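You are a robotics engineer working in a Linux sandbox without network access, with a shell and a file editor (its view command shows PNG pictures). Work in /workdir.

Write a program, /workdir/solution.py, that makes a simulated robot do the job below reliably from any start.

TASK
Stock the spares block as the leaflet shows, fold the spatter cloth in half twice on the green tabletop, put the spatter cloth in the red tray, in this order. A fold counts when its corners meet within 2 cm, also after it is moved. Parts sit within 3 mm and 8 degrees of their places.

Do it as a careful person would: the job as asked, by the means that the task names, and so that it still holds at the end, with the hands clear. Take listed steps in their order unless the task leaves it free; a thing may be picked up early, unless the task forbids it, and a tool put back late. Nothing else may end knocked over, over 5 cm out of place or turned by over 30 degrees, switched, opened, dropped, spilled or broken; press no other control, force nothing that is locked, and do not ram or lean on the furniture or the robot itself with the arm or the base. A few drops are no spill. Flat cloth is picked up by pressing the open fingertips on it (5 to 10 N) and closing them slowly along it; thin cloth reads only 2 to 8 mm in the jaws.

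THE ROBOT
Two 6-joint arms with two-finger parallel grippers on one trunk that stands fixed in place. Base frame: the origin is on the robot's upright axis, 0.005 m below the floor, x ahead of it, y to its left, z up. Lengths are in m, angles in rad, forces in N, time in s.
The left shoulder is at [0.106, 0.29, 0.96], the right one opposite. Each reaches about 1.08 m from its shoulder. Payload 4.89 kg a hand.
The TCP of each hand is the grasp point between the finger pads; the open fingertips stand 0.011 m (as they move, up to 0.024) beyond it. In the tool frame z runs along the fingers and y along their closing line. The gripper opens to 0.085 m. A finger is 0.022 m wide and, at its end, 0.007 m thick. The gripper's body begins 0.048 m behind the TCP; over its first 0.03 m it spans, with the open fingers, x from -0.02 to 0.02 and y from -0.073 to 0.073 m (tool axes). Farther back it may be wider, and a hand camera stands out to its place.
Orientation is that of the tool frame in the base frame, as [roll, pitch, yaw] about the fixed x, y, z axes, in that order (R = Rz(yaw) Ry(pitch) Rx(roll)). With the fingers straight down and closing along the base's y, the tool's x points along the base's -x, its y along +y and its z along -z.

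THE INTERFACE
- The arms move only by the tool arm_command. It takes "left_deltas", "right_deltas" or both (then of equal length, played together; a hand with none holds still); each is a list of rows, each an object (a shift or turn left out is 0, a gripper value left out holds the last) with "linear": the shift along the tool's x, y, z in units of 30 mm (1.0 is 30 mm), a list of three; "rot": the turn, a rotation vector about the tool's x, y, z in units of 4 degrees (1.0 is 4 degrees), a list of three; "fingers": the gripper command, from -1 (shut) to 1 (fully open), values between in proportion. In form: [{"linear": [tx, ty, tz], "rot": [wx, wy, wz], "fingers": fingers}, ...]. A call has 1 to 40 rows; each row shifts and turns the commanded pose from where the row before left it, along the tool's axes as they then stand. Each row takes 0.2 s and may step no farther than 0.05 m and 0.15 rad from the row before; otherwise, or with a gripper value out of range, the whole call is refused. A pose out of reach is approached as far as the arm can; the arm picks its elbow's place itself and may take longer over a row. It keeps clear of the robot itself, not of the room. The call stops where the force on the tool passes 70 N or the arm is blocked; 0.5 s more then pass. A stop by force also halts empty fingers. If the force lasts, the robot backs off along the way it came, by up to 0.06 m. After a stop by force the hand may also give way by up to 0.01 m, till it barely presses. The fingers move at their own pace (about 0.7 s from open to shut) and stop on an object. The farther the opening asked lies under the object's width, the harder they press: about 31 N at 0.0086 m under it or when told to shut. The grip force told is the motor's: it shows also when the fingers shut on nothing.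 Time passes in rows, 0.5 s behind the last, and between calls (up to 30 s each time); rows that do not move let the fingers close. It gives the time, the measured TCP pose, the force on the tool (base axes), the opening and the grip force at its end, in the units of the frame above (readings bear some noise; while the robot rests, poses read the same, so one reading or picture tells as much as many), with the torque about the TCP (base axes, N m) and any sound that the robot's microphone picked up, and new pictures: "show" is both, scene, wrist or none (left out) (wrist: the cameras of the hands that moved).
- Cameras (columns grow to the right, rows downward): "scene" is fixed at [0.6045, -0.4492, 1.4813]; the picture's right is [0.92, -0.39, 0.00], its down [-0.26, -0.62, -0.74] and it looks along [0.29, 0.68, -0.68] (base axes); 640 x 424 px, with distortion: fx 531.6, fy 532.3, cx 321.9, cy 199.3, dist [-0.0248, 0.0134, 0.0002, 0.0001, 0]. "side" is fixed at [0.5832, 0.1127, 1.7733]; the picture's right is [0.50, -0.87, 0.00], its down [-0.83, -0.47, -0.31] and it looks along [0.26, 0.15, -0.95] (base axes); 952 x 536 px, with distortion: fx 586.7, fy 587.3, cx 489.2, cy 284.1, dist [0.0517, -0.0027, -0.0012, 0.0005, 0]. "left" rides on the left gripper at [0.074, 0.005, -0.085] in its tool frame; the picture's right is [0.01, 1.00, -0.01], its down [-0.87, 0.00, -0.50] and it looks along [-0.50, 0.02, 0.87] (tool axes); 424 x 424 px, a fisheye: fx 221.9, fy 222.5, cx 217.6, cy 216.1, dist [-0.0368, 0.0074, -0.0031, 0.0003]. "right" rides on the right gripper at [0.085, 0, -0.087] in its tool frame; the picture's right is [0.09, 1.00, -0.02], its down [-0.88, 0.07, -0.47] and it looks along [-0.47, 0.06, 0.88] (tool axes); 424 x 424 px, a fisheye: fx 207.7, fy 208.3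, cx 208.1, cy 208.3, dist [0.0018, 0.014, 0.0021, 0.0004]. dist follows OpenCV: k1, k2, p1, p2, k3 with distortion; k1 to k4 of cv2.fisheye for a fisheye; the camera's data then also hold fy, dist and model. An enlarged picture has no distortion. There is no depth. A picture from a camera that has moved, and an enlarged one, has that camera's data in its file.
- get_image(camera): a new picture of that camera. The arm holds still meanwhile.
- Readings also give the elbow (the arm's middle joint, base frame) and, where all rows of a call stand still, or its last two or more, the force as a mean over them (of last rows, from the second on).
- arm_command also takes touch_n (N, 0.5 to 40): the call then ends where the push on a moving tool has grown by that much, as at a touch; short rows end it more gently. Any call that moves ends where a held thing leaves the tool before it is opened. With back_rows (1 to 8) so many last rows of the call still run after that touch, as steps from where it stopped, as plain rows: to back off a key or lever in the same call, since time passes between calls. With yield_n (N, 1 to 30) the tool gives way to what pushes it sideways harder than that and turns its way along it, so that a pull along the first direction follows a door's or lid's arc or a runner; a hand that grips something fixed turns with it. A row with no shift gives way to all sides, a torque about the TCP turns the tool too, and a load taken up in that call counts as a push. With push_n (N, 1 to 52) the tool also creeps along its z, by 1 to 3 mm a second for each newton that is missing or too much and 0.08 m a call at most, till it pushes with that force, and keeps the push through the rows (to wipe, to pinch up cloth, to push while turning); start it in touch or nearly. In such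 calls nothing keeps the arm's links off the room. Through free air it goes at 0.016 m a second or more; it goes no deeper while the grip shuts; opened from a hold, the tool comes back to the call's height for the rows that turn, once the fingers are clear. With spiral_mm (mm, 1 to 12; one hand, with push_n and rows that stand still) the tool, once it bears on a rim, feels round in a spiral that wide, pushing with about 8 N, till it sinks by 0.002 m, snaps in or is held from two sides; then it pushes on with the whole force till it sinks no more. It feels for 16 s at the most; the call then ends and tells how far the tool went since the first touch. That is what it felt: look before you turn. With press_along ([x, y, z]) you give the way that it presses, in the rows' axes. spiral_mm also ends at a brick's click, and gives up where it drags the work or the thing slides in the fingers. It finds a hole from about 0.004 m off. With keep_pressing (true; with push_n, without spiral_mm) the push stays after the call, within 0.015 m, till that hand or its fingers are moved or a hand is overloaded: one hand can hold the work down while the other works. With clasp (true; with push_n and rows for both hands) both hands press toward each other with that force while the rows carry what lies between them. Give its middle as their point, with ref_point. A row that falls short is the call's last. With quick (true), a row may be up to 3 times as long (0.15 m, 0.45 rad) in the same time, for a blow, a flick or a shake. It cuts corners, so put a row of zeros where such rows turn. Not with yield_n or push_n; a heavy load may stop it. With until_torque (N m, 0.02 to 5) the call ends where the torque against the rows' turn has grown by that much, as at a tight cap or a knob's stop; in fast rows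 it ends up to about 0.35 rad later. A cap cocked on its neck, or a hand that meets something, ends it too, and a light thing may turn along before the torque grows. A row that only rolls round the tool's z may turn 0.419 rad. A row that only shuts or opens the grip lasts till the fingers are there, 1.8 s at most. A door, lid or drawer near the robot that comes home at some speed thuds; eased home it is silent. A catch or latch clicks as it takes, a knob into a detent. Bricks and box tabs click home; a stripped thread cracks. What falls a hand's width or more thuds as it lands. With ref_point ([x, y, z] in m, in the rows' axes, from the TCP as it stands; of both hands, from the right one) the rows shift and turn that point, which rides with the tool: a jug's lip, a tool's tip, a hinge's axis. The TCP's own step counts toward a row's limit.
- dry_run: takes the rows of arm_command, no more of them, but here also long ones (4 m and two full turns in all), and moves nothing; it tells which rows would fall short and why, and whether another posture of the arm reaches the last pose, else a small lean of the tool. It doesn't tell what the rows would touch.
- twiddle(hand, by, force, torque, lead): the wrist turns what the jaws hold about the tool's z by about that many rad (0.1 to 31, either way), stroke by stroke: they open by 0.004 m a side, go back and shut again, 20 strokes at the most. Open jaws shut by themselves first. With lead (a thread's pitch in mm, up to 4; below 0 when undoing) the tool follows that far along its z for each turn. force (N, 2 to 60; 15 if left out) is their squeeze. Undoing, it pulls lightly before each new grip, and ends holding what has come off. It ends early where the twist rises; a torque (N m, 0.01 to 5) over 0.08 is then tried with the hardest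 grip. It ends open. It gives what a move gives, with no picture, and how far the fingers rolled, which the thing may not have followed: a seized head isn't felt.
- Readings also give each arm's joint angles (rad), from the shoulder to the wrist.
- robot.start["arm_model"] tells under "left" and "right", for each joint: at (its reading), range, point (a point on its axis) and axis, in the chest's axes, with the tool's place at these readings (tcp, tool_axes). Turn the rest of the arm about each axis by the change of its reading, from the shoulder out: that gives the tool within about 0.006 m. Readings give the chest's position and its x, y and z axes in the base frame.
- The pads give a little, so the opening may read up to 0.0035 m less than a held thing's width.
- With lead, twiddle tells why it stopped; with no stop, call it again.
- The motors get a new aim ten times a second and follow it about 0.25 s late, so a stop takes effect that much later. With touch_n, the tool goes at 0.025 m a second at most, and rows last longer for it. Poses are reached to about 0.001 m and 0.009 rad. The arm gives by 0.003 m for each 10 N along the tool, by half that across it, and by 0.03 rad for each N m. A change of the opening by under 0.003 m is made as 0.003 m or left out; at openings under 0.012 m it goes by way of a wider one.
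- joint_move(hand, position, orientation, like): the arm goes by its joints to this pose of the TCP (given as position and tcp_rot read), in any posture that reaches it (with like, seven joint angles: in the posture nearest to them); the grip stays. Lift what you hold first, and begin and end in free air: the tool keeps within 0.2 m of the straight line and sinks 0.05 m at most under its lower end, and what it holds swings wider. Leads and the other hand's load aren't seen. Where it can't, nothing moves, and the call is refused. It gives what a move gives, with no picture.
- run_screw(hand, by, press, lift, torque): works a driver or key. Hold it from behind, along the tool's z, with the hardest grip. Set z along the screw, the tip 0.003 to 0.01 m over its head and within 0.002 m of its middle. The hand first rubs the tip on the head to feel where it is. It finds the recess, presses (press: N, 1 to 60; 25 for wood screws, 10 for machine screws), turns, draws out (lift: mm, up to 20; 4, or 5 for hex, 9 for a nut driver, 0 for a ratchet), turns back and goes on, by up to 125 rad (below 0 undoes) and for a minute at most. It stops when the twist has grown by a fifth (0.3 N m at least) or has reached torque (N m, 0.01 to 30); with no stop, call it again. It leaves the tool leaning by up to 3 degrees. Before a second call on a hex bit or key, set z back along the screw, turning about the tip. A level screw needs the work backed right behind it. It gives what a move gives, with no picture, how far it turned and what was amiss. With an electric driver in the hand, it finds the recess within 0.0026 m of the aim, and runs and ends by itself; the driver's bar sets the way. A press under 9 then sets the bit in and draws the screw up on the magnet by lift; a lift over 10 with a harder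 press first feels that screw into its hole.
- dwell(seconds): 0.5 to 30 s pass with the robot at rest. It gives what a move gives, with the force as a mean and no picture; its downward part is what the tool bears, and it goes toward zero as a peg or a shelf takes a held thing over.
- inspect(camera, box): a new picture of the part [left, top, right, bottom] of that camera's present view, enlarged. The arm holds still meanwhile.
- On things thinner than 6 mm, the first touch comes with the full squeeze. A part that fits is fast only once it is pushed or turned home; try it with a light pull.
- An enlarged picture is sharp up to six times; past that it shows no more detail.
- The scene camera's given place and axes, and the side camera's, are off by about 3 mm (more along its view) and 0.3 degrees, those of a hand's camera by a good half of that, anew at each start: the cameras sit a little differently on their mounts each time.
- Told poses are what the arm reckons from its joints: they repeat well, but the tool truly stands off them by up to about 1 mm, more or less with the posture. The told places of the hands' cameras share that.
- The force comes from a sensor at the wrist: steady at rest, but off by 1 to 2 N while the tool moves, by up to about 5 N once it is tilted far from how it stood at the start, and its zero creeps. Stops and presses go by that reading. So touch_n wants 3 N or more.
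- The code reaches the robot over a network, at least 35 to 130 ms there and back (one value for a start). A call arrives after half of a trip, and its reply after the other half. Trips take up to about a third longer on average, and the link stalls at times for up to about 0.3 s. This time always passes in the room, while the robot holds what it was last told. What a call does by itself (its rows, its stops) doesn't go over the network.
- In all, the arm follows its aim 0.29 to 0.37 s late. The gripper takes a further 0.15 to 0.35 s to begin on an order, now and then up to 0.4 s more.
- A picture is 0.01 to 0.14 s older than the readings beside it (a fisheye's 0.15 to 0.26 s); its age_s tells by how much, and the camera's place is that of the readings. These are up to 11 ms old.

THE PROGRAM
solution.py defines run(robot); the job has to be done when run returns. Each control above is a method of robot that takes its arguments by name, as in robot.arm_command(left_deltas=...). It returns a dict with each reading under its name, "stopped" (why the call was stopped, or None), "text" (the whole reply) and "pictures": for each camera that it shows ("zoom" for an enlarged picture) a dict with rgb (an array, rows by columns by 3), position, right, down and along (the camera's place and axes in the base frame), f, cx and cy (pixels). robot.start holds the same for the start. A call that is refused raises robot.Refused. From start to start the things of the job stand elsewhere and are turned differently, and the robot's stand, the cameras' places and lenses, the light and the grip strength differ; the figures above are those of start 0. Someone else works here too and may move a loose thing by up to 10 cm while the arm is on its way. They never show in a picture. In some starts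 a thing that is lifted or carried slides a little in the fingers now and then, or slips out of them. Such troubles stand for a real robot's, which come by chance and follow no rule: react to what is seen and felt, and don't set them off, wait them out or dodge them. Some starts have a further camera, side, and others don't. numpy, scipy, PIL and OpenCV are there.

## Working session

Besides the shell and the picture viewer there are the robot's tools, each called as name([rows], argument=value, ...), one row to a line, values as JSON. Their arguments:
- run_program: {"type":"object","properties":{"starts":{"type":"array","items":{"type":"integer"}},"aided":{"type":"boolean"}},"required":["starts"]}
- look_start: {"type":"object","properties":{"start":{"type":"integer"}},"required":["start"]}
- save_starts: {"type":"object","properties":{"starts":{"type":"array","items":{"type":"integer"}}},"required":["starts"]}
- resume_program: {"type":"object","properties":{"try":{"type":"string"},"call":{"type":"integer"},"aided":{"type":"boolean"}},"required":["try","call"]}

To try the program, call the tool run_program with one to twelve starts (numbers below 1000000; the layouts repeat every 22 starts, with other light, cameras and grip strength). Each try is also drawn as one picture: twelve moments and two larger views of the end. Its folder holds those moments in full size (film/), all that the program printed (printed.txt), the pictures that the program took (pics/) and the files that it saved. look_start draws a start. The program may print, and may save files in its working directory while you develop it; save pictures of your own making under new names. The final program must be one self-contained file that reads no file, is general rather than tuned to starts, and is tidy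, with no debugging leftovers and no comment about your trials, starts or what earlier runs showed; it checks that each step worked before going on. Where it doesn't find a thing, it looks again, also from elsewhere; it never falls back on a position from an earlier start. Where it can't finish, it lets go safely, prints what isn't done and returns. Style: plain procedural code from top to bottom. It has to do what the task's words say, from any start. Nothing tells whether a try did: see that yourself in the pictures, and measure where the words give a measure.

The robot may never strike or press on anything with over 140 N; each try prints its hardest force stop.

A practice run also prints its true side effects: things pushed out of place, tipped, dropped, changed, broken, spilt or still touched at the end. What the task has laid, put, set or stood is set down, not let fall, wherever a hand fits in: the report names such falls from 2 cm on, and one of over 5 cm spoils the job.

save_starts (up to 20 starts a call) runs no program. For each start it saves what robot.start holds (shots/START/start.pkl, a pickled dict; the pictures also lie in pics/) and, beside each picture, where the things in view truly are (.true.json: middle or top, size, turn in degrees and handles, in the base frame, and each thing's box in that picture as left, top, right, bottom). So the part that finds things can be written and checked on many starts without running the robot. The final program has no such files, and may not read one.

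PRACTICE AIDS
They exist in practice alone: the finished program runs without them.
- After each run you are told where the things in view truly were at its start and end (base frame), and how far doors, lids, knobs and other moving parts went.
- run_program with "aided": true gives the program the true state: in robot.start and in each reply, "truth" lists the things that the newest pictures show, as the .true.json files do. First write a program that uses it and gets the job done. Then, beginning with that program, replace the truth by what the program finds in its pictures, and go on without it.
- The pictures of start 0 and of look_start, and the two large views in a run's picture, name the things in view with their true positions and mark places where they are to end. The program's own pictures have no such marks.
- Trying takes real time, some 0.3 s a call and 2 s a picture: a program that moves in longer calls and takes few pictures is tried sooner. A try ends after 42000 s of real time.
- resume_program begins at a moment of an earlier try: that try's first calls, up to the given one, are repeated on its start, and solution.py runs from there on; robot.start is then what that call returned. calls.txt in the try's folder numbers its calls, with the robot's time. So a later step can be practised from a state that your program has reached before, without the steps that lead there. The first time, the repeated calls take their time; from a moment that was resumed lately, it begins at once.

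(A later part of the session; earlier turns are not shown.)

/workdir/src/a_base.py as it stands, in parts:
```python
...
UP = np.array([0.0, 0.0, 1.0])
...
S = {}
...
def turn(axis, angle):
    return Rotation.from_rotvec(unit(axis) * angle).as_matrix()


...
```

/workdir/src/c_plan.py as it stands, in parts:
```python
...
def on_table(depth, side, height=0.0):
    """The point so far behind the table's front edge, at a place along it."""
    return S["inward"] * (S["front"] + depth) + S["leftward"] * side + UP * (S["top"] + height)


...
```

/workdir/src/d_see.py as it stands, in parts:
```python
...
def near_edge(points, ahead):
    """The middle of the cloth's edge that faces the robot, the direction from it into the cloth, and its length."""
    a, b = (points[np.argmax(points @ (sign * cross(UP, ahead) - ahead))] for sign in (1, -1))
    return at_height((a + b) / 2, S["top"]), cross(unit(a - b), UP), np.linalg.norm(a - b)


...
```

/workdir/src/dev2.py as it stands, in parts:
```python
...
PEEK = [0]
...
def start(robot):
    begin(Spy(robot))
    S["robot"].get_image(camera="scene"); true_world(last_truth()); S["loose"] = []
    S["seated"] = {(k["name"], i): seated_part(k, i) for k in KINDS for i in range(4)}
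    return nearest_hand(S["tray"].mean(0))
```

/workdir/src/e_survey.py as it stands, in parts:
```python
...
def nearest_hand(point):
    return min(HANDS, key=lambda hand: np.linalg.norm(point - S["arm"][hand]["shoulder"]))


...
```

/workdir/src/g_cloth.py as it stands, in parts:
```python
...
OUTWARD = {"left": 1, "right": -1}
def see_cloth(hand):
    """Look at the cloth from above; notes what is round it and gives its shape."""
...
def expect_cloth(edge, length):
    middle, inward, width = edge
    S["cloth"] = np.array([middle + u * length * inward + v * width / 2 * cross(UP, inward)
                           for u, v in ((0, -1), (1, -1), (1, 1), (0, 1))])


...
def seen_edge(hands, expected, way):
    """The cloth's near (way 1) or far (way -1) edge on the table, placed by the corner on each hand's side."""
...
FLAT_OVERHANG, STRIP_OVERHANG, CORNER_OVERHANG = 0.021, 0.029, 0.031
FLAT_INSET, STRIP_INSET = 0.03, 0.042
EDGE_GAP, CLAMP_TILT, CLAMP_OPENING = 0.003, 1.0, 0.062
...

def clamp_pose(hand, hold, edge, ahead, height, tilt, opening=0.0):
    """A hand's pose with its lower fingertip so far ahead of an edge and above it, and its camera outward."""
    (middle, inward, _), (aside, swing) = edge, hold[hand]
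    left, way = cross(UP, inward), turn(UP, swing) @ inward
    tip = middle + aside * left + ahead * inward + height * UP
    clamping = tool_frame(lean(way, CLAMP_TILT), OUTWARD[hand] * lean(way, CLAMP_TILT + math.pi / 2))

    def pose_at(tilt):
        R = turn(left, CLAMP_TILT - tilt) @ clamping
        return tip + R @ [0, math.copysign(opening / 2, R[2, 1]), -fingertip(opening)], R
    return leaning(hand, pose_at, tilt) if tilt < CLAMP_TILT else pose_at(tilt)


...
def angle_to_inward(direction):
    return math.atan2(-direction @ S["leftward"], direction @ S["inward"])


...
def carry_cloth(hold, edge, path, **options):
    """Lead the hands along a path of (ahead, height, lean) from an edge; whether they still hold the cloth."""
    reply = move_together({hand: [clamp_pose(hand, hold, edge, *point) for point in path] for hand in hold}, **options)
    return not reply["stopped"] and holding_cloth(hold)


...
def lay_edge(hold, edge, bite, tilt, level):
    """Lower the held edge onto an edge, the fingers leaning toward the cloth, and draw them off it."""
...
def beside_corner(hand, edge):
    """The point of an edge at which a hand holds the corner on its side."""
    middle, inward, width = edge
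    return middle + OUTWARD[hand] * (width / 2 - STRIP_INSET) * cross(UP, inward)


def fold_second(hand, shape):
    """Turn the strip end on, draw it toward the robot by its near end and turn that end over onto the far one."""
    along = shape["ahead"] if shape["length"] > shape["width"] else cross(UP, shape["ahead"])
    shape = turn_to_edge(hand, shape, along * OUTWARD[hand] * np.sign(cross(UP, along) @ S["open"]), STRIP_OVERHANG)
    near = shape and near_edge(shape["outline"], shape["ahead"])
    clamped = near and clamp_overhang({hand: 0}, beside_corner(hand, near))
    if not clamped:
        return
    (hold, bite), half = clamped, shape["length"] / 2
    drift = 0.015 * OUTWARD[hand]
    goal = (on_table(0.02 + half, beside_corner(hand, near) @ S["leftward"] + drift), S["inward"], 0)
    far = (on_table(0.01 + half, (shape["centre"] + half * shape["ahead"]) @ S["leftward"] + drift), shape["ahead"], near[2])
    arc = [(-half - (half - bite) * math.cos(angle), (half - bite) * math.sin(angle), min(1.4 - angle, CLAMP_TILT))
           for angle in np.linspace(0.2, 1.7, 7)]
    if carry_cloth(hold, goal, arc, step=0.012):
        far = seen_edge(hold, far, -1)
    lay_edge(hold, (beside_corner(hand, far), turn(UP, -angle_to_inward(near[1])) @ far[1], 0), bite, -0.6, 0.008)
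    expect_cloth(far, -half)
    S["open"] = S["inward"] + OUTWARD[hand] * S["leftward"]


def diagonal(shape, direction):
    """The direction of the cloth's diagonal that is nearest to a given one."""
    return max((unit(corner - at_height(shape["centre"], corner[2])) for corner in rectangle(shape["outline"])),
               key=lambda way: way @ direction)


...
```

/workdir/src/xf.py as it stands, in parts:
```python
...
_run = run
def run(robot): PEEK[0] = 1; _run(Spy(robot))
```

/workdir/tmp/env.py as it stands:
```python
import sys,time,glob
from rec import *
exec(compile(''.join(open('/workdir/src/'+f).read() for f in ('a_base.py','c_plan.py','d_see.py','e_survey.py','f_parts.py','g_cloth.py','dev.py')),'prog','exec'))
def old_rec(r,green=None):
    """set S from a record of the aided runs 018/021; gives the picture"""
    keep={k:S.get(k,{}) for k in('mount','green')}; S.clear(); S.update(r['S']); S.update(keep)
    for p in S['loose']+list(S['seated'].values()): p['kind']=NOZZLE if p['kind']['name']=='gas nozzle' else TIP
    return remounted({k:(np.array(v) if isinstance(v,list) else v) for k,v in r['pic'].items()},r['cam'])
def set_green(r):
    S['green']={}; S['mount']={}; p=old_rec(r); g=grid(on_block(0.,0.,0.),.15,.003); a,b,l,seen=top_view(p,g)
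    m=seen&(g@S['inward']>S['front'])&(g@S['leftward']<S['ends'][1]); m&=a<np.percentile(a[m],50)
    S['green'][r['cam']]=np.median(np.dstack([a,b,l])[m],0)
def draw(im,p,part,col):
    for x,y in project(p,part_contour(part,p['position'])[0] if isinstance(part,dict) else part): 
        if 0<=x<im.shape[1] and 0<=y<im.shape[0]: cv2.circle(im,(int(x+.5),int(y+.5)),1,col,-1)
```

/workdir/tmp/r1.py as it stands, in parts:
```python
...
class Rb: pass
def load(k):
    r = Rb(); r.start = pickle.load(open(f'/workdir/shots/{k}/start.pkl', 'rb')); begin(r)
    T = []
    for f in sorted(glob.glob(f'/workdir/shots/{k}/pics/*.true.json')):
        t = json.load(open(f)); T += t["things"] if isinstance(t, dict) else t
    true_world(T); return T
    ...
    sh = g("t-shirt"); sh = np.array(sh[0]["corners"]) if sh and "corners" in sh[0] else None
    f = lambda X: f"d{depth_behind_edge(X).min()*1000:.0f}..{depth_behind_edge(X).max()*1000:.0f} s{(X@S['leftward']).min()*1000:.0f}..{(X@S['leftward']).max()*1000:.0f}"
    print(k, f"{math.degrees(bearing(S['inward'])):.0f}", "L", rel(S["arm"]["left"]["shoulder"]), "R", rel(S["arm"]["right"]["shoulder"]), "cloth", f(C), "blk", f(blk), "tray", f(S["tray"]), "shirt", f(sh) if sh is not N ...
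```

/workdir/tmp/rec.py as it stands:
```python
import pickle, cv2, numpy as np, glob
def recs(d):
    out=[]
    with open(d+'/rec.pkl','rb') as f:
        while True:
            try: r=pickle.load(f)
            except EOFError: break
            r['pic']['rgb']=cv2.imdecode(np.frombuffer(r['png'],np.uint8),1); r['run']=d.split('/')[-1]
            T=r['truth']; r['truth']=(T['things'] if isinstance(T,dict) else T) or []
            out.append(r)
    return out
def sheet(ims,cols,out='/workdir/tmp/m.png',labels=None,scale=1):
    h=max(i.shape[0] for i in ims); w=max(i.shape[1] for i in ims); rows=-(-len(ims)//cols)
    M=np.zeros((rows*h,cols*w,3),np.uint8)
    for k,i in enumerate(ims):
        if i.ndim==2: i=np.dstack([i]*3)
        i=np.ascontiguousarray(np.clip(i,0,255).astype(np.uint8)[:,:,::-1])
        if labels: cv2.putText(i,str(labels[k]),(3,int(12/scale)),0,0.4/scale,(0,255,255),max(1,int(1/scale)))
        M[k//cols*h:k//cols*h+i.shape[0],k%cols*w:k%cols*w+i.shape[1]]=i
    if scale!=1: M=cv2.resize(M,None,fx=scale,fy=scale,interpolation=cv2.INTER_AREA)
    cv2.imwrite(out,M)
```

```bash
cd /workdir && for d in runs/039_*; do echo == $d; grep -v "peek\|survey (.*seated 8" $d/log.txt | sed 's/TRUE \[\[.*\]\] top/top/' | cut -c1-150; cat $d/printed.txt; done; cd tmp; SK=2 R=0.16 python r4.py ../runs/039_*
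```

```text
== runs/039_start45
28 46 survey (right,0) -> left top 0.7440 sc 1.044 blk (0.9184,0.1026,1.0899) front 0.572@-38.9 ends (-0.2271,0.6839) seated 0 loose (gS[918, -35, 744
167 334 see_cloth (right) -> [251, 202]@-3.1 305x279 f0.96 top 26 open 0.97 GAP 289 293 max 393
177 357 see_cloth (right) -> [130, 212]@0.8 305x285 f0.95 top 20 open 0.96 GAP 286 291 max 393
182 clamp [-19, 209] -> ('(0.1059,0)', '0.0161') top 20 open 0.96 GAP 282 286 max 389 w 1.7 2.0 g 30 30
  seen_edge [30, 208] [35, 226] -3.8 0.2719 top 122 open 0.52
194 397 see_cloth (right) -> [99, 216]@-4.4 148x289 f0.95 top 14 open 0.5 GAP 12 7 max 277
203 416 see_cloth (right) -> [114, 215]@-1.0 289x152 f0.95 top 14 open 0.51 GAP 11 6 max 278
208 clamp [-25, 195] -> ('(0,0)', '0.0222') top 23 open 0.5 GAP 14 8 max 275 w 21.5 2.9 g 0 30
  SHORT 209 3 (-0.1287,0.1212,-0.3000)
  seen_edge [154, 197] [150, 207] -1.7 0.1360 top 146 open 0.26
217 447 see_cloth (right) -> [81, 207]@4.1 145x156 f0.95 top 27 open 0.26 GAP 13 10 max 16
227 470 see_cloth (right) -> [67, 207]@-41.1 155x148 f0.95 top 26 open 0.27 GAP 14 11 max 16
232 clamp [-32, 202] -> ('(0,0)', '0.0287') top 26 open 0.26 GAP 13 11 max 16 w 21.5 4.9 g 0 30
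  SHORT 242 3 (0.0307,0.0080,0.4500)
247 508 see_cloth (right) -> [349, 484]@-6.6 154x150 f0.94 top 29 open 0.26 GAP 14 9 max 14
== runs/039_start47
25 39 survey (left,0) -> left top 0.7433 sc 0.965 blk (0.8082,0.3703,4.7441) front 0.617@-6.0 ends (-0.2882,0.5907) seated 0 loose (gS[680, 307, 743]s
165 318 see_cloth (left) -> [258, 124]@2.5 304x280 f0.95 top 19 open 0.96 GAP 288 293 max 393
175 339 see_cloth (left) -> [132, 119]@-0.7 293x282 f0.96 top 9 open 0.97 GAP 284 291 max 392
180 clamp [-12, 122] -> ('(0.1083,0)', '0.0090') top 14 open 0.96 GAP 283 288 max 393 w 2.0 2.0 g 36 37
  seen_edge [30, 119] [27, 122] 0.8 0.2766 top 118 open 0.54
192 376 see_cloth (left) -> [90, 118]@0.8 147x283 f0.97 top 12 open 0.5 GAP 8 7 max 275
201 396 see_cloth (left) -> [118, 115]@1.9 279x151 f0.96 top 12 open 0.49 GAP 6 8 max 274
206 clamp [-16, 141] -> ('(0,0)', '0.0132') top 17 open 0.5 GAP 5 7 max 273 w 2.7 21.5 g 36 0
  seen_edge [149, 135] [147, 126] -0.4 0.1460 top 143 open 0.27
215 427 see_cloth (left) -> [82, 132]@-0.6 144x148 f0.96 top 29 open 0.26 GAP 5 8 max 10
225 450 see_cloth (left) -> [66, 132]@40.3 149x146 f0.94 top 28 open 0.26 GAP 7 9 max 11
230 clamp [-28, 139] -> ('(0,0)', '0.0248') top 29 open 0.26 GAP 7 6 max 11 w 6.5 21.5 g 8 0
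245 489 see_cloth (left) -> [330, 413]@-22.6 150x158 f0.93 top 22 open 0.26 GAP 5 6 max 10
== runs/039_start65
21 37 survey (right,0) -> right top 0.7309 sc 0.982 blk (0.8326,-0.1824,3.5407) front 0.583@-50.1 ends (-0.2186,0.6781) seated 0 loose (gS[839, -102, 
  STOP 39 ['move_together', 'move', 'go', 'g'] stopped in row 5 (right hand): the held thing left the tool; the commanded pose is now the measured one
39 63 go (right,(([0.9854, -0.1629, 0.8667],A),([0.855, -0.1928, 0.8667],A),([0.855, -0.1928, 0.847 -> False 
39 63 hover_over_seat (right,gas,([0.0128, -0.0003, 0.0486],[-0.3903, -0.0024, -0.9207]),1) -> None 
39 63 seat_part (right,gS[990, -158, 731]s0.63,1) -> False 
44 66 survey (right,0) -> right top 0.7309 sc 0.982 blk (0.8344,-0.1807,3.5421) front 0.583@-50.0 ends (-0.2186,0.6790) seated 1 loose (gL[985, -151, 
  STOP 59 ['move_together', 'move', 'go', 'g'] stopped in row 5 (right hand): the held thing left the tool; the commanded pose is now the measured one
59 105 go (right,(([0.6088, -0.2946, 0.916],A),([0.8551, -0.1979, 0.916],A),([0.8551, -0.1979, 0.847 -> False 
59 105 hover_over_seat (right,gas,([-0.0035, -0.0002, 0.0503],[0.2404, -0.0019, -0.9707]),1) -> None 
59 105 seat_part (right,gL[651, -321, 740]s0.68,1) -> False 
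64 110 survey (right,1) -> right top 0.7309 sc 0.982 blk (0.8339,-0.1807,3.5427) front 0.581@-50.0 ends (-0.2314,0.6786) seated 1 loose (gL[654, -318,
  STOP 95 ['move_together', 'move', 'go', 'g'] stopped in row 7 (right hand): the held thing left the tool; the commanded pose is now the measured one
95 164 go (right,(([0.6135, -0.2891, 0.916],A),([0.7951, -0.2203, 0.916],A),([0.7951, -0.2203, 0.847 -> False 
95 164 hover_over_seat (right,gas,([-0.003, -0.0002, 0.0501],[0.2384, 0.0006, -0.9712]),3) -> None 
95 164 seat_part (right,gL[655, -317, 740]s0.60,3) -> False 
100 168 survey (right,0) -> right top 0.7309 sc 0.982 blk (0.8343,-0.1811,3.5421) front 0.584@-49.9 ends (-0.2314,0.6787) seated 3 loose (gL[660, -311
140 238 seat_part (right,cL[651, -318, 737]s0.59,0) -> False 
145 242 survey (right,0) -> right top 0.7309 sc 0.982 blk (0.8348,-0.1810,3.5414) front 0.584@-49.9 ends (-0.2314,0.6810) seated 4 loose (cL[673, -232
238 459 see_cloth (right) -> [285, 212]@0.3 304x281 f0.95 top 19 open 0.98 GAP 289 292 max 392
248 483 see_cloth (right) -> [128, 195]@1.1 300x280 f0.95 top 7 open 0.97 GAP 281 292 max 393
253 clamp [-13, 196] -> ('(0.1065,-0.1500)', '0.0079') top 17 open 0.97 GAP 283 290 max 393 w 2.0 2.0 g 33 33
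  seen_edge [30, 193] [32, 194] -1.1 0.2730 top 117 open 0.49
265 525 see_cloth (right) -> [99, 190]@-0.9 149x284 f0.98 top 6 open 0.51 GAP 8 11 max 273
274 543 see_cloth (right) -> [116, 189]@-2.4 279x153 f0.97 top 6 open 0.49 GAP 7 11 max 275
279 clamp [-20, 167] -> ('(0,0)', '0.0169') top 18 open 0.49 GAP 9 11 max 272 w 22.4 3.2 g 0 33
  seen_edge [150, 168] [151, 176] -1.0 0.1428 top 141 open 0.27
288 574 see_cloth (right) -> [84, 174]@0.8 142x149 f0.97 top 22 open 0.26 GAP 9 9 max 10
298 598 see_cloth (right) -> [68, 172]@-40.0 150x144 f0.95 top 22 open 0.26 GAP 11 9 max 11
303 clamp [-30, 165] -> ('(0,0)', '0.0269') top 24 open 0.26 GAP 8 10 max 10 w 22.4 6.0 g 0 14
318 637 see_cloth (right) -> [327, 470]@12.0 150x142 f0.95 top 21 open 0.25 GAP 9 7 max 10
== runs/039_start74
21 37 survey (left,0) -> left top 0.7366 sc 0.989 blk (0.8460,0.5047,4.8508) front 0.698@0.0 ends (-0.1022,0.6173) seated 0 loose (gS[722, 286, 737]s0
  STOP 51 ['move_together', 'move', 'go', 'g'] stopped in row 4 (left hand): the held thing left the tool; the commanded pose is now the measured one
51 84 go (left,(([0.7451, 0.6162, 0.8723],A),([0.8549, 0.5619, 0.8723],A),([0.8549, 0.5619, 0.8539] -> False 
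51 84 hover_over_seat (left,gas,([0.0125, 0.0006, 0.0495],[-0.3857, -0.0033, -0.9226]),0) -> None 
51 84 seat_part (left,gS[745, 623, 737]s0.70,0) -> False 
56 88 survey (left,0) -> left top 0.7366 sc 0.989 blk (0.8445,0.5048,4.8518) front 0.698@0.4 ends (-0.1022,0.6167) seated 2 loose (gS[722, 286, 737]s0
173 337 see_cloth (left) -> [254, 150]@-2.4 311x279 f0.95 top 20 open 0.97 GAP 288 293 max 393
183 359 see_cloth (left) -> [131, 158]@-0.0 302x278 f0.97 top 9 open 0.98 GAP 284 292 max 391
188 clamp [-16, 159] -> ('(0.1072,0)', '0.0130') top 11 open 0.97 GAP 284 291 max 391 w 2.0 2.0 g 28 28
  seen_edge [30, 158] [30, 161] -1.5 0.2744 top 116 open 0.54
200 398 see_cloth (left) -> [91, 156]@-0.5 149x285 f0.96 top 12 open 0.49 GAP 6 4 max 276
209 417 see_cloth (left) -> [117, 152]@3.2 281x151 f0.96 top 12 open 0.5 GAP 7 4 max 276
214 clamp [-22, 168] -> ('(0,0)', '0.0193') top 14 open 0.5 GAP 6 9 max 280 w 2.8 21.6 g 28 0
  seen_edge [151, 175] [156, 163] -0.1 0.1381 top 141 open 0.29
223 448 see_cloth (left) -> [84, 168]@-0.0 142x146 f0.97 top 33 open 0.25 GAP 5 5 max 6
233 471 see_cloth (left) -> [63, 166]@40.5 148x144 f0.95 top 29 open 0.26 GAP 7 5 max 9
238 clamp [-32, 173] -> ('(0,0)', '0.0292') top 29 open 0.25 GAP 6 3 max 7 w 4.8 21.6 g 28 0
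  SHORT 239 4 (0.0500,0.2573,0.2000)
253 509 see_cloth (left) -> [326, 450]@-7.1 146x156 f0.93 top 25 open 0.26 GAP 3 3 max 7
```

View /workdir/tmp/m.png

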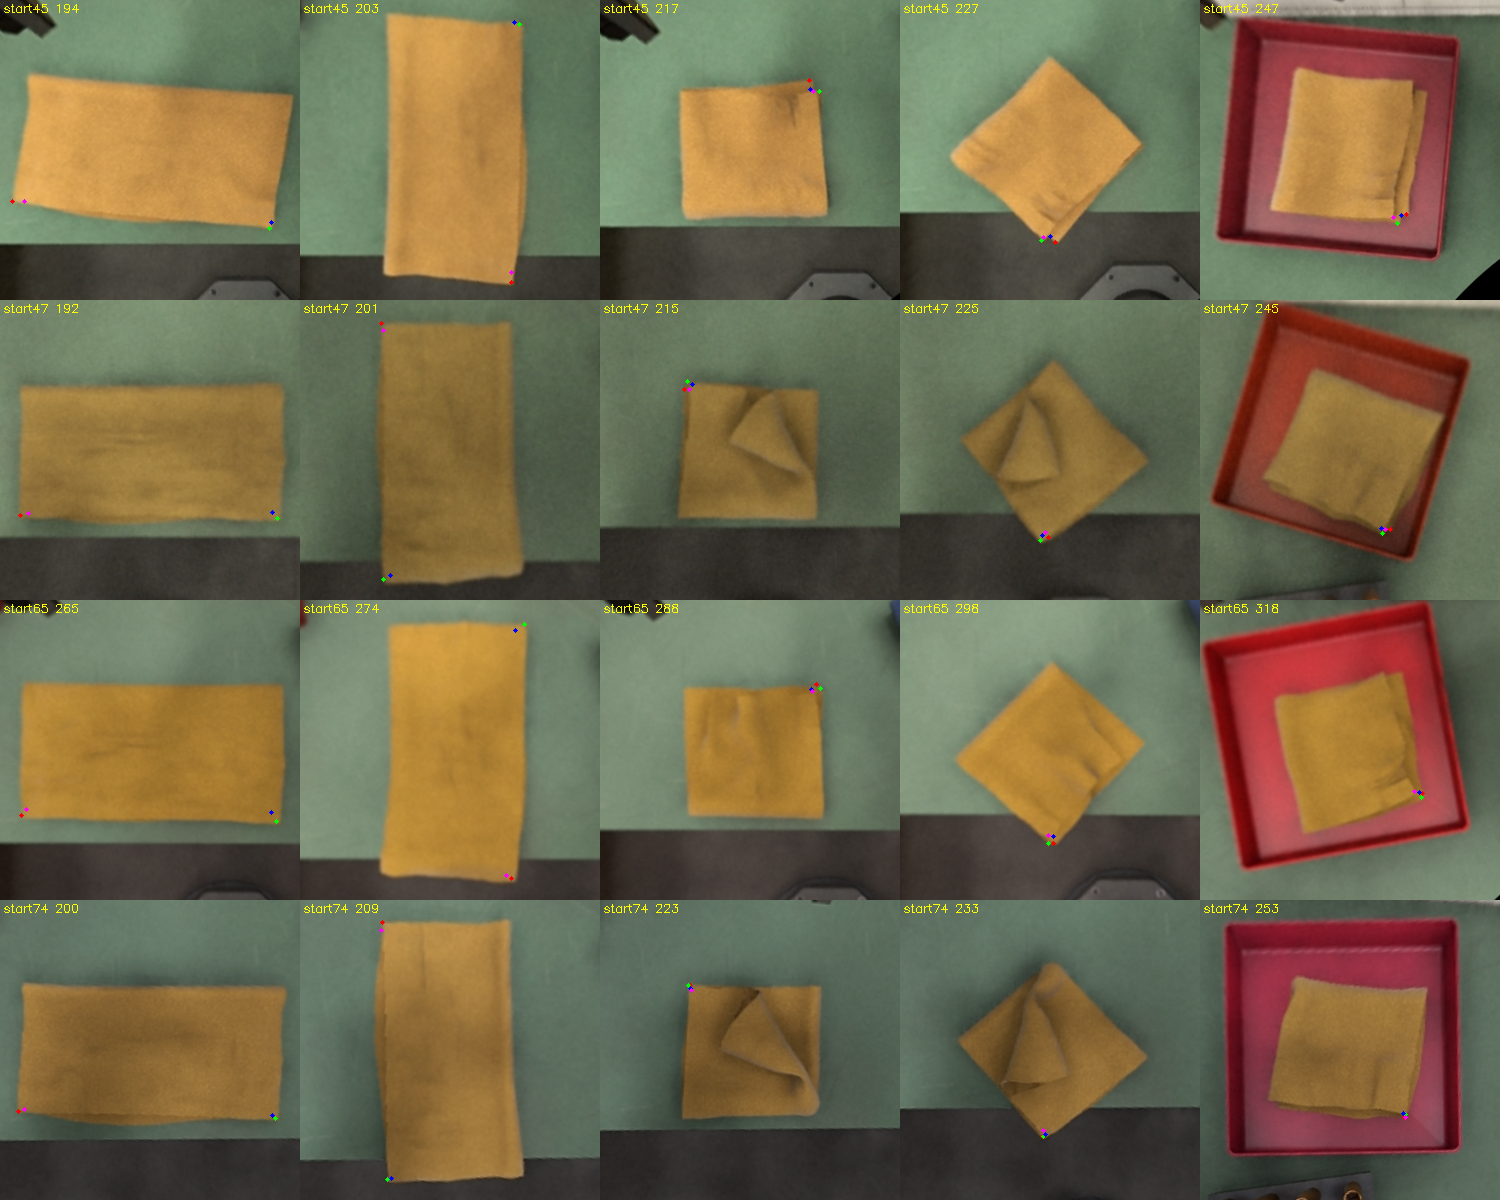

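```bash
cd /workdir
cd tmp; cat > r6.py <<'E'
# peeks: r6.py tag dirs...
from rec import *
import sys,os
ims=[];lab=[]
for d in sys.argv[2:]:
    for r in recs(d):
        if ("peek" in r["tags"] or (os.environ.get("H") and "seen_edge" in r["tags"])) and sys.argv[1] in r["tags"]:
            ims.append(r["pic"]["rgb"]); lab.append(f"{d[-7:]} {r['n']}")
sheet(ims,int(os.environ.get("C",4)),labels=lab,scale=float(os.environ.get("Z",.6)))
E
python r6.py fold_second ../runs/039_*
```

```text
(no output)
```

View /workdir/tmp/m.png

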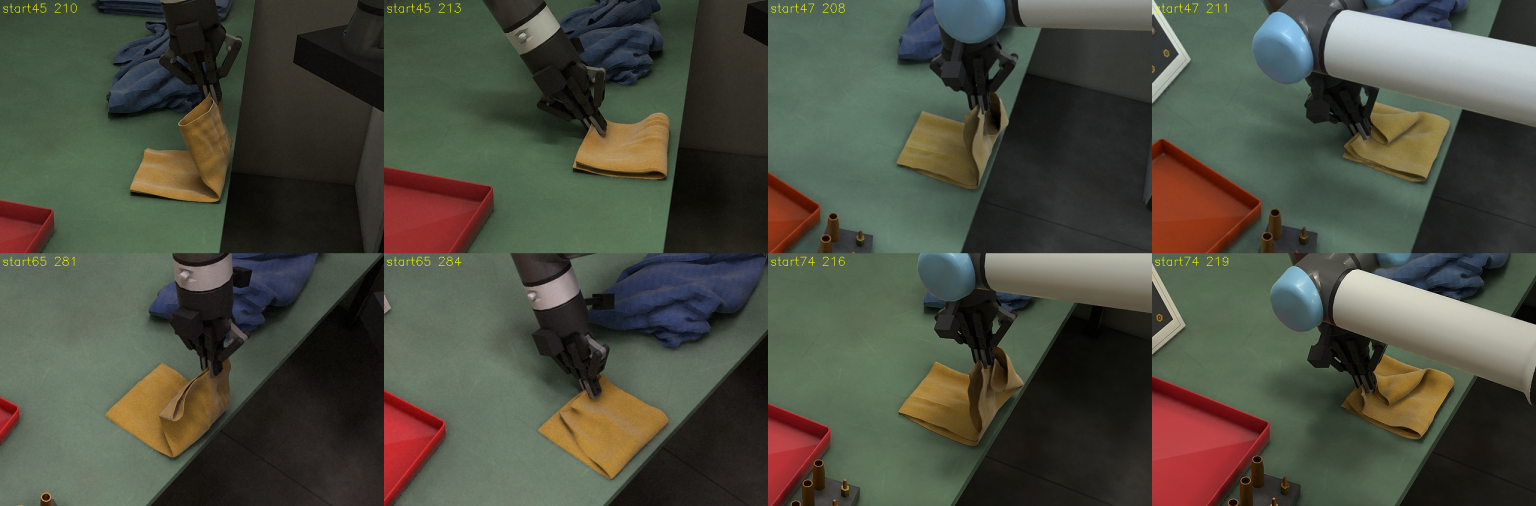

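```bash
cd /workdir && python - <<'E'
p='/workdir/src/g_cloth.py'; s=open(p).read()
s=s.replace('FLAT_INSET, STRIP_INSET = 0.03, 0.042','FLAT_INSET, STRIP_INSET = 0.03, 0.056')
s=s.replace('def clamp_pose(hand, hold, edge, ahead, height, tilt, opening=0.0):','def clamp_pose(hand, hold, edge, ahead, height, tilt, opening=0.0, twist=0.0):')
s=s.replace('R = turn(left, CLAMP_TILT - tilt) @ clamping','R = turn(left, CLAMP_TILT - tilt) @ clamping @ turn(UP, -OUTWARD[hand] * twist)')
s=s.replace('''    arc = [(-half - (half - bite) * math.cos(angle), (half - bite) * math.sin(angle), min(1.4 - angle, CLAMP_TILT))
           for angle in np.linspace(0.2, 1.7, 7)]''','''    arc = [(-half - (half - bite) * math.cos(angle), (half - bite) * math.sin(angle), min(1.4 - angle, CLAMP_TILT), 0, 0.35)
           for angle in np.linspace(0.2, 1.7, 7)]''')
open(p,'w').write(s)
open('/workdir/src/x18.py','w').write('''
def run(robot):
    PEEK[0] = 1
    hand = start(robot); S["open"] = -S["inward"]; S["flat"] = 0.292
    fold_second(hand, see_cloth(hand)); see_cloth(hand)
''')
E
grep -n "STRIP_INSET =\|twist" src/g_cloth.py; ./mk dev2 x18
```

```text
66:FLAT_INSET, STRIP_INSET = 0.03, 0.056
80:def clamp_pose(hand, hold, edge, ahead, height, tilt, opening=0.0, twist=0.0):
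88:        R = turn(left, CLAMP_TILT - tilt) @ clamping @ turn(UP, -OUTWARD[hand] * twist)
```

resume_program(try="039_start74", call=200, aided=true)

```text
start 74: the program ran to its end; ended at 449 s after 26 calls; force stops 0; side effects: none; picture: runs/040_start74/film.png
truly, at the start (base frame, m): spares block middle [0.844, 0.505, 0.758], turned -82.0 degrees; gas nozzle middle [0.745, 0.622, 0.761], turned -8.0 degrees; contact tip middle [0.782, 0.378, 0.741], turned 59.0 degrees; gas nozzle middle [0.771, 0.454, 0.761], turned 175.0 degrees; contact tip middle [0.777, 0.311, 0.741], turned 82.0 degrees; gas nozzle middle [0.722, 0.287, 0.761], turned -32.0 degrees; contact tip middle [0.865, 0.361, 0.741], turned 82.0 degrees; gas nozzle middle [0.828, 0.614, 0.761], turned -80.0 degrees; contact tip middle [0.839, 0.307, 0.741], turned 85.0 degrees; spatter cloth middle [0.947, 0.153, 0.737], its own corners [[0.805, 0.298, 0.736], [0.794, 0.02, 0.737], [1.088, 0.024, 0.736], [1.093, 0.269, 0.736]], 98% lying open; green tabletop top [1.049, -0.236, 0.735], turned -90.0 degrees; red tray top [1.021, 0.456, 0.739], turned -89.0 degrees; blue work t-shirt middle [0.866, -0.267, 0.758], its own corners (two of the hem, then the upper outer ends) [[0.938, -0.069, 0.737], [0.863, -0.21, 0.737], [0.981, -0.3, 0.748], [0.94, -0.141, 0.751]], the middle of its top edge [0.882, -0.429, 0.776], 23% lying open
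truly, at the end (base frame, m): spares block middle [0.844, 0.505, 0.758], turned -82.0 degrees; gas nozzle middle [0.857, 0.569, 0.784], turned -38.0 degrees; contact tip middle [0.827, 0.482, 0.769], turned 74.0 degrees; gas nozzle middle [0.868, 0.486, 0.784], turned -111.0 degrees; contact tip middle [0.822, 0.522, 0.769], turned 119.0 degrees; gas nozzle middle [0.862, 0.527, 0.784], turned 58.0 degrees; contact tip middle [0.833, 0.441, 0.769], turned 120.0 degrees; gas nozzle middle [0.874, 0.446, 0.784], turned -154.0 degrees; contact tip middle [0.816, 0.563, 0.769], turned 149.0 degrees; spatter cloth middle [0.778, 0.172, 0.741], its own corners [[0.848, 0.234, 0.738], [0.845, 0.231, 0.74], [0.841, 0.231, 0.742], [0.842, 0.234, 0.736]], 26% lying open; green tabletop top [1.049, -0.236, 0.735], turned -90.0 degrees; red tray top [1.021, 0.456, 0.739], turned -89.0 degrees; red tray middle [1.021, 0.456, 0.753], turned -89.0 degrees
```

```bash
cd /workdir && cut -c1-170 runs/040_*/log.txt | tail -6; cd tmp; H=1 C=3 Z=.7 python r6.py fold_second ../runs/040_*
```

```text
11 417 see_cloth (left) -> [118, 154]@2.7 285x152 f0.95 TRUE [[254,222,3],[-22,218,2],[-20,215,0],[248,222,1]] top 14 open 0.5 GAP 6 4 max 276
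16 clamp [-20, 158] -> ('(0,0)', '0.0172') TRUE [[254,222,3],[-23,217,7],[-22,215,5],[248,222,1]] top 14 open 0.5 GAP 6 3 max 277 w 2.4 21.6 g 28 0
  peek 19 TRUE [[151,234,3],[67,218,130],[30,227,142],[145,234,1]] top 142 open 0.29 GAP 6 40 max 184 w 2.4 21.6 g 28 0
  seen_edge [153, 176] [151, 164] -0.2 0.1401 TRUE [[151,234,3],[67,218,130],[31,227,142],[145,234,1]] top 142 open 0.29
  peek 22 TRUE [[151,234,3],[148,230,14],[140,231,24],[146,234,1]] top 32 open 0.25 GAP 5 13 max 24 w 2.4 21.6 g 28 0
26 449 see_cloth (left) -> [81, 169]@0.0 142x146 f0.97 TRUE [[151,234,3],[148,231,5],[144,231,7],[145,234,1]] top 31 open 0.26 GAP 6 4 max 9
```

View /workdir/tmp/m.png

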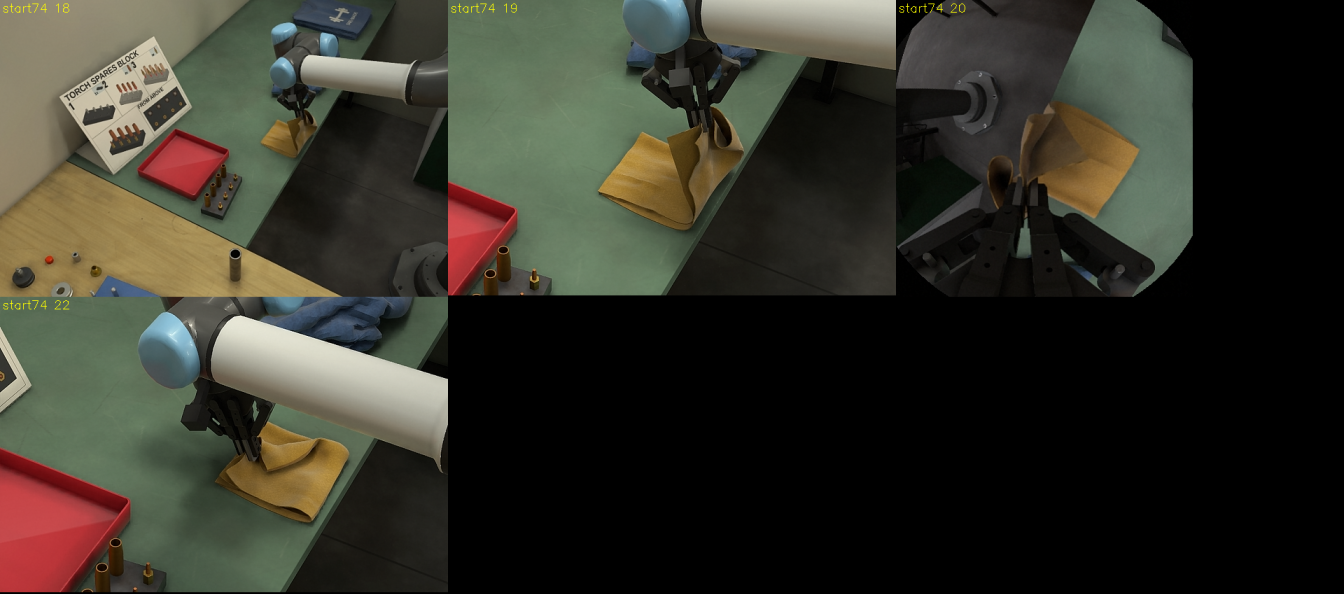

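```bash
cd /workdir/tmp; sed -n 1,16p r1.py | cut -c1-200; cat > r7.py <<'E'
src=open('r1.py').read(); exec(src[:src.index('\n',src.index('def load'))+1]+''.join(l+'\n' for l in __import__('itertools').takewhile(lambda l:l.startswith(' '),src[src.index('def load'):].split('\n')[1:])))
for k in range(22):
    load(k); hand=nearest_hand(S["tray"].mean(0)); side=S["cloth"].mean(0)@S["leftward"]; o=[]
    for d in (0.135,0.19,0.235):
        p,R=clamp_pose(hand,{hand:(0,0)},(on_table(d,side),S["inward"],0),0,0.01,-0.6); o.append(round(math.atan2(R[:,2]@S["inward"],-R[2,2]),2))
    print(k,hand,round(S["front"],3),round(side,2),o)
E
python r7.py
```

```text
exec(open('/workdir/tmp/env.py').read())
import json, glob, pickle
class Rb: pass
def load(k):
    r = Rb(); r.start = pickle.load(open(f'/workdir/shots/{k}/start.pkl', 'rb')); begin(r)
    T = []
    for f in sorted(glob.glob(f'/workdir/shots/{k}/pics/*.true.json')):
        t = json.load(open(f)); T += t["things"] if isinstance(t, dict) else t
    true_world(T); return T
if __name__ == "__main__":
  for k in range(22):
    try: T = load(k)
    except Exception as e: print(k, "ERR", repr(e)); continue
    g = lambda n: [t for t in T if n in t["name"]]
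    C = S["cloth"]; blk = block_outline()
    sh = g("t-shirt"); sh = np.array(sh[0]["corners"]) if sh and "corners" in sh[0] else None
0 left 0.609 0.12 [-0.5, -0.35, -0.15]
1 right 0.574 0.2 [-0.6, -0.6, -0.6]
2 right 0.604 0.09 [-0.6, -0.6, -0.6]
3 left 0.617 0.13 [-0.4, -0.25, -0.05]
4 left 0.602 0.1 [-0.5, -0.3, -0.1]
5 right 0.615 0.06 [-0.6, -0.6, -0.6]
6 left 0.601 0.12 [-0.6, -0.55, -0.35]
7 left 0.619 0.13 [-0.6, -0.45, -0.3]
8 left 0.698 0.15 [-0.35, -0.15, 0.0]
9 right 0.584 0.17 [-0.6, -0.6, -0.6]
10 right 0.583 0.19 [-0.6, -0.6, -0.6]
11 left 0.62 0.09 [-0.5, -0.3, -0.15]
12 right 0.577 0.21 [-0.6, -0.6, -0.6]
13 left 0.577 0.08 [-0.6, -0.45, -0.3]
14 right 0.603 0.15 [-0.6, -0.6, -0.6]
15 right 0.574 0.07 [-0.6, -0.6, -0.6]
16 left 0.576 0.14 [-0.6, -0.5, -0.35]
17 left 0.602 0.12 [-0.5, -0.35, -0.15]
18 left 0.618 0.12 [-0.4, -0.2, -0.05]
19 left 0.613 0.09 [-0.6, -0.55, -0.4]
20 right 0.607 0.12 [-0.6, -0.6, -0.6]
21 right 0.581 0.21 [-0.6, -0.6, -0.6]
```

```bash
cd /workdir && cp src/g_cloth.py tmp/g_cloth_pull.py && python - <<'E'
p='/workdir/src/g_cloth.py'; s=open(p).read()
s=s.replace('def clamp_pose(hand, hold, edge, ahead, height, tilt, opening=0.0, twist=0.0):','def clamp_pose(hand, hold, edge, ahead, height, tilt, opening=0.0):')
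s=s.replace('R = turn(left, CLAMP_TILT - tilt) @ clamping @ turn(UP, -OUTWARD[hand] * twist)','R = turn(left, CLAMP_TILT - tilt) @ clamping')
a=s.index('    (hold, bite), half = clamped'); b=s.index('def diagonal')
s=s[:a]+'''    (hold, bite), (middle, outward, width) = clamped, near_edge(shape["outline"], -shape["ahead"])
    far = (middle, -outward, width)
    peel = [(bite + ahead, height, tilt) for ahead, height, tilt in ((0.012, 0.03, 0.6), (0.06, 0.07, 0), (0.125, 0.1, -0.3))]
    if carry_cloth(hold, (beside_corner(hand, near), shape["ahead"], 0), peel, step=0.012):
        far = seen_edge(hold, far, -1)
    lay_edge(hold, (beside_corner(hand, far), turn(UP, -angle_to_inward(near[1])) @ far[1], 0), bite, -0.45, 0.008)
    expect_cloth(far, -shape["length"] / 2)
    S["open"] = S["inward"] + OUTWARD[hand] * S["leftward"]


'''+s[b:]
s=s.replace('"""Turn the strip end on, draw it toward the robot by its near end and turn that end over onto the far one."""','"""Turn the strip end on, its open side toward the hand, and peel its near end up and over onto the far one."""')
open(p,'w').write(s)
E
./mk dev2 x18
```

```text
(no output)
```

resume_program(try="039_start74", call=200, aided=true)

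```text
start 74: the program ran to its end; ended at 448 s after 26 calls; force stops 0; side effects: none; picture: runs/041_start74/film.png
truly, at the start (base frame, m): spares block middle [0.844, 0.505, 0.758], turned -82.0 degrees; gas nozzle middle [0.745, 0.622, 0.761], turned -8.0 degrees; contact tip middle [0.782, 0.378, 0.741], turned 59.0 degrees; gas nozzle middle [0.771, 0.454, 0.761], turned 175.0 degrees; contact tip middle [0.777, 0.311, 0.741], turned 82.0 degrees; gas nozzle middle [0.722, 0.287, 0.761], turned -32.0 degrees; contact tip middle [0.865, 0.361, 0.741], turned 82.0 degrees; gas nozzle middle [0.828, 0.614, 0.761], turned -80.0 degrees; contact tip middle [0.839, 0.307, 0.741], turned 85.0 degrees; spatter cloth middle [0.947, 0.153, 0.737], its own corners [[0.805, 0.298, 0.736], [0.794, 0.02, 0.737], [1.088, 0.024, 0.736], [1.093, 0.269, 0.736]], 98% lying open; green tabletop top [1.049, -0.236, 0.735], turned -90.0 degrees; red tray top [1.021, 0.456, 0.739], turned -89.0 degrees; blue work t-shirt middle [0.866, -0.267, 0.758], its own corners (two of the hem, then the upper outer ends) [[0.938, -0.069, 0.737], [0.863, -0.21, 0.737], [0.981, -0.3, 0.748], [0.94, -0.141, 0.751]], the middle of its top edge [0.882, -0.429, 0.776], 23% lying open
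truly, at the end (base frame, m): spares block middle [0.844, 0.505, 0.758], turned -82.0 degrees; gas nozzle middle [0.857, 0.569, 0.784], turned -38.0 degrees; contact tip middle [0.827, 0.482, 0.769], turned 74.0 degrees; gas nozzle middle [0.868, 0.486, 0.784], turned -111.0 degrees; contact tip middle [0.822, 0.522, 0.769], turned 119.0 degrees; gas nozzle middle [0.862, 0.527, 0.784], turned 58.0 degrees; contact tip middle [0.833, 0.441, 0.769], turned 120.0 degrees; gas nozzle middle [0.874, 0.446, 0.784], turned -154.0 degrees; contact tip middle [0.816, 0.563, 0.769], turned 149.0 degrees; spatter cloth middle [0.883, 0.159, 0.741], its own corners [[0.949, 0.223, 0.738], [0.955, 0.215, 0.739], [0.951, 0.217, 0.74], [0.945, 0.222, 0.736]], 25% lying open; green tabletop top [1.049, -0.236, 0.735], turned -90.0 degrees; red tray top [1.021, 0.456, 0.739], turned -89.0 degrees; red tray middle [1.021, 0.456, 0.753], turned -89.0 degrees
```

```bash
cd /workdir && cut -c1-170 $(./last)/log.txt | tail -6; cd tmp; sed -i 's/("peek" in r\["tags"\] or/(("peek" in r["tags"] and "present_view" not in r["tags"]) or/' r6.py; H=1 C=3 Z=.7 python r6.py fold_second $(../last)
```

```text
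11 418 see_cloth (left) -> [118, 153]@2.7 284x152 f0.96 TRUE [[256,221,3],[-22,217,2],[-21,214,0],[249,221,1]] top 14 open 0.49 GAP 7 4 max 278
16 clamp [-20, 159] -> ('(0,0)', '0.0172') TRUE [[252,223,3],[-24,216,5],[-24,214,3],[248,222,1]] top 14 open 0.49 GAP 5 3 max 276 w 2.8 21.6 g 28 0
  peek 19 TRUE [[252,223,3],[154,213,102],[137,220,109],[248,222,1]] top 115 open 0.31 GAP 5 20 max 156 w 2.4 21.6 g 28 0
  seen_edge [256, 152] [255, 154] 0.9 0.1340 TRUE [[252,223,3],[154,212,102],[136,220,109],[248,222,1]] top 116 open 0.31
  peek 22 TRUE [[252,223,3],[252,214,25],[243,216,31],[248,222,1]] top 32 open 0.24 GAP 5 11 max 31 w 2.8 21.6 g 28 0
26 448 see_cloth (left) -> [188, 156]@0.0 142x150 f0.96 TRUE [[252,223,3],[258,215,4],[254,217,5],[248,222,1]] top 30 open 0.25 GAP 5 5 max 13
```

View /workdir/tmp/m.png

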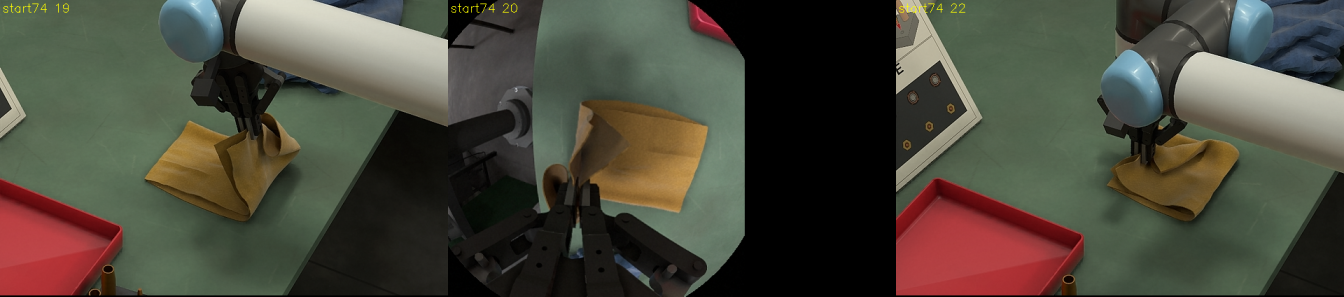

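```bash
cd /workdir/tmp; SK=1 C=4 R=0.16 python r4.py ../runs/040_* ../runs/041_*
```

```text
(no output)
```

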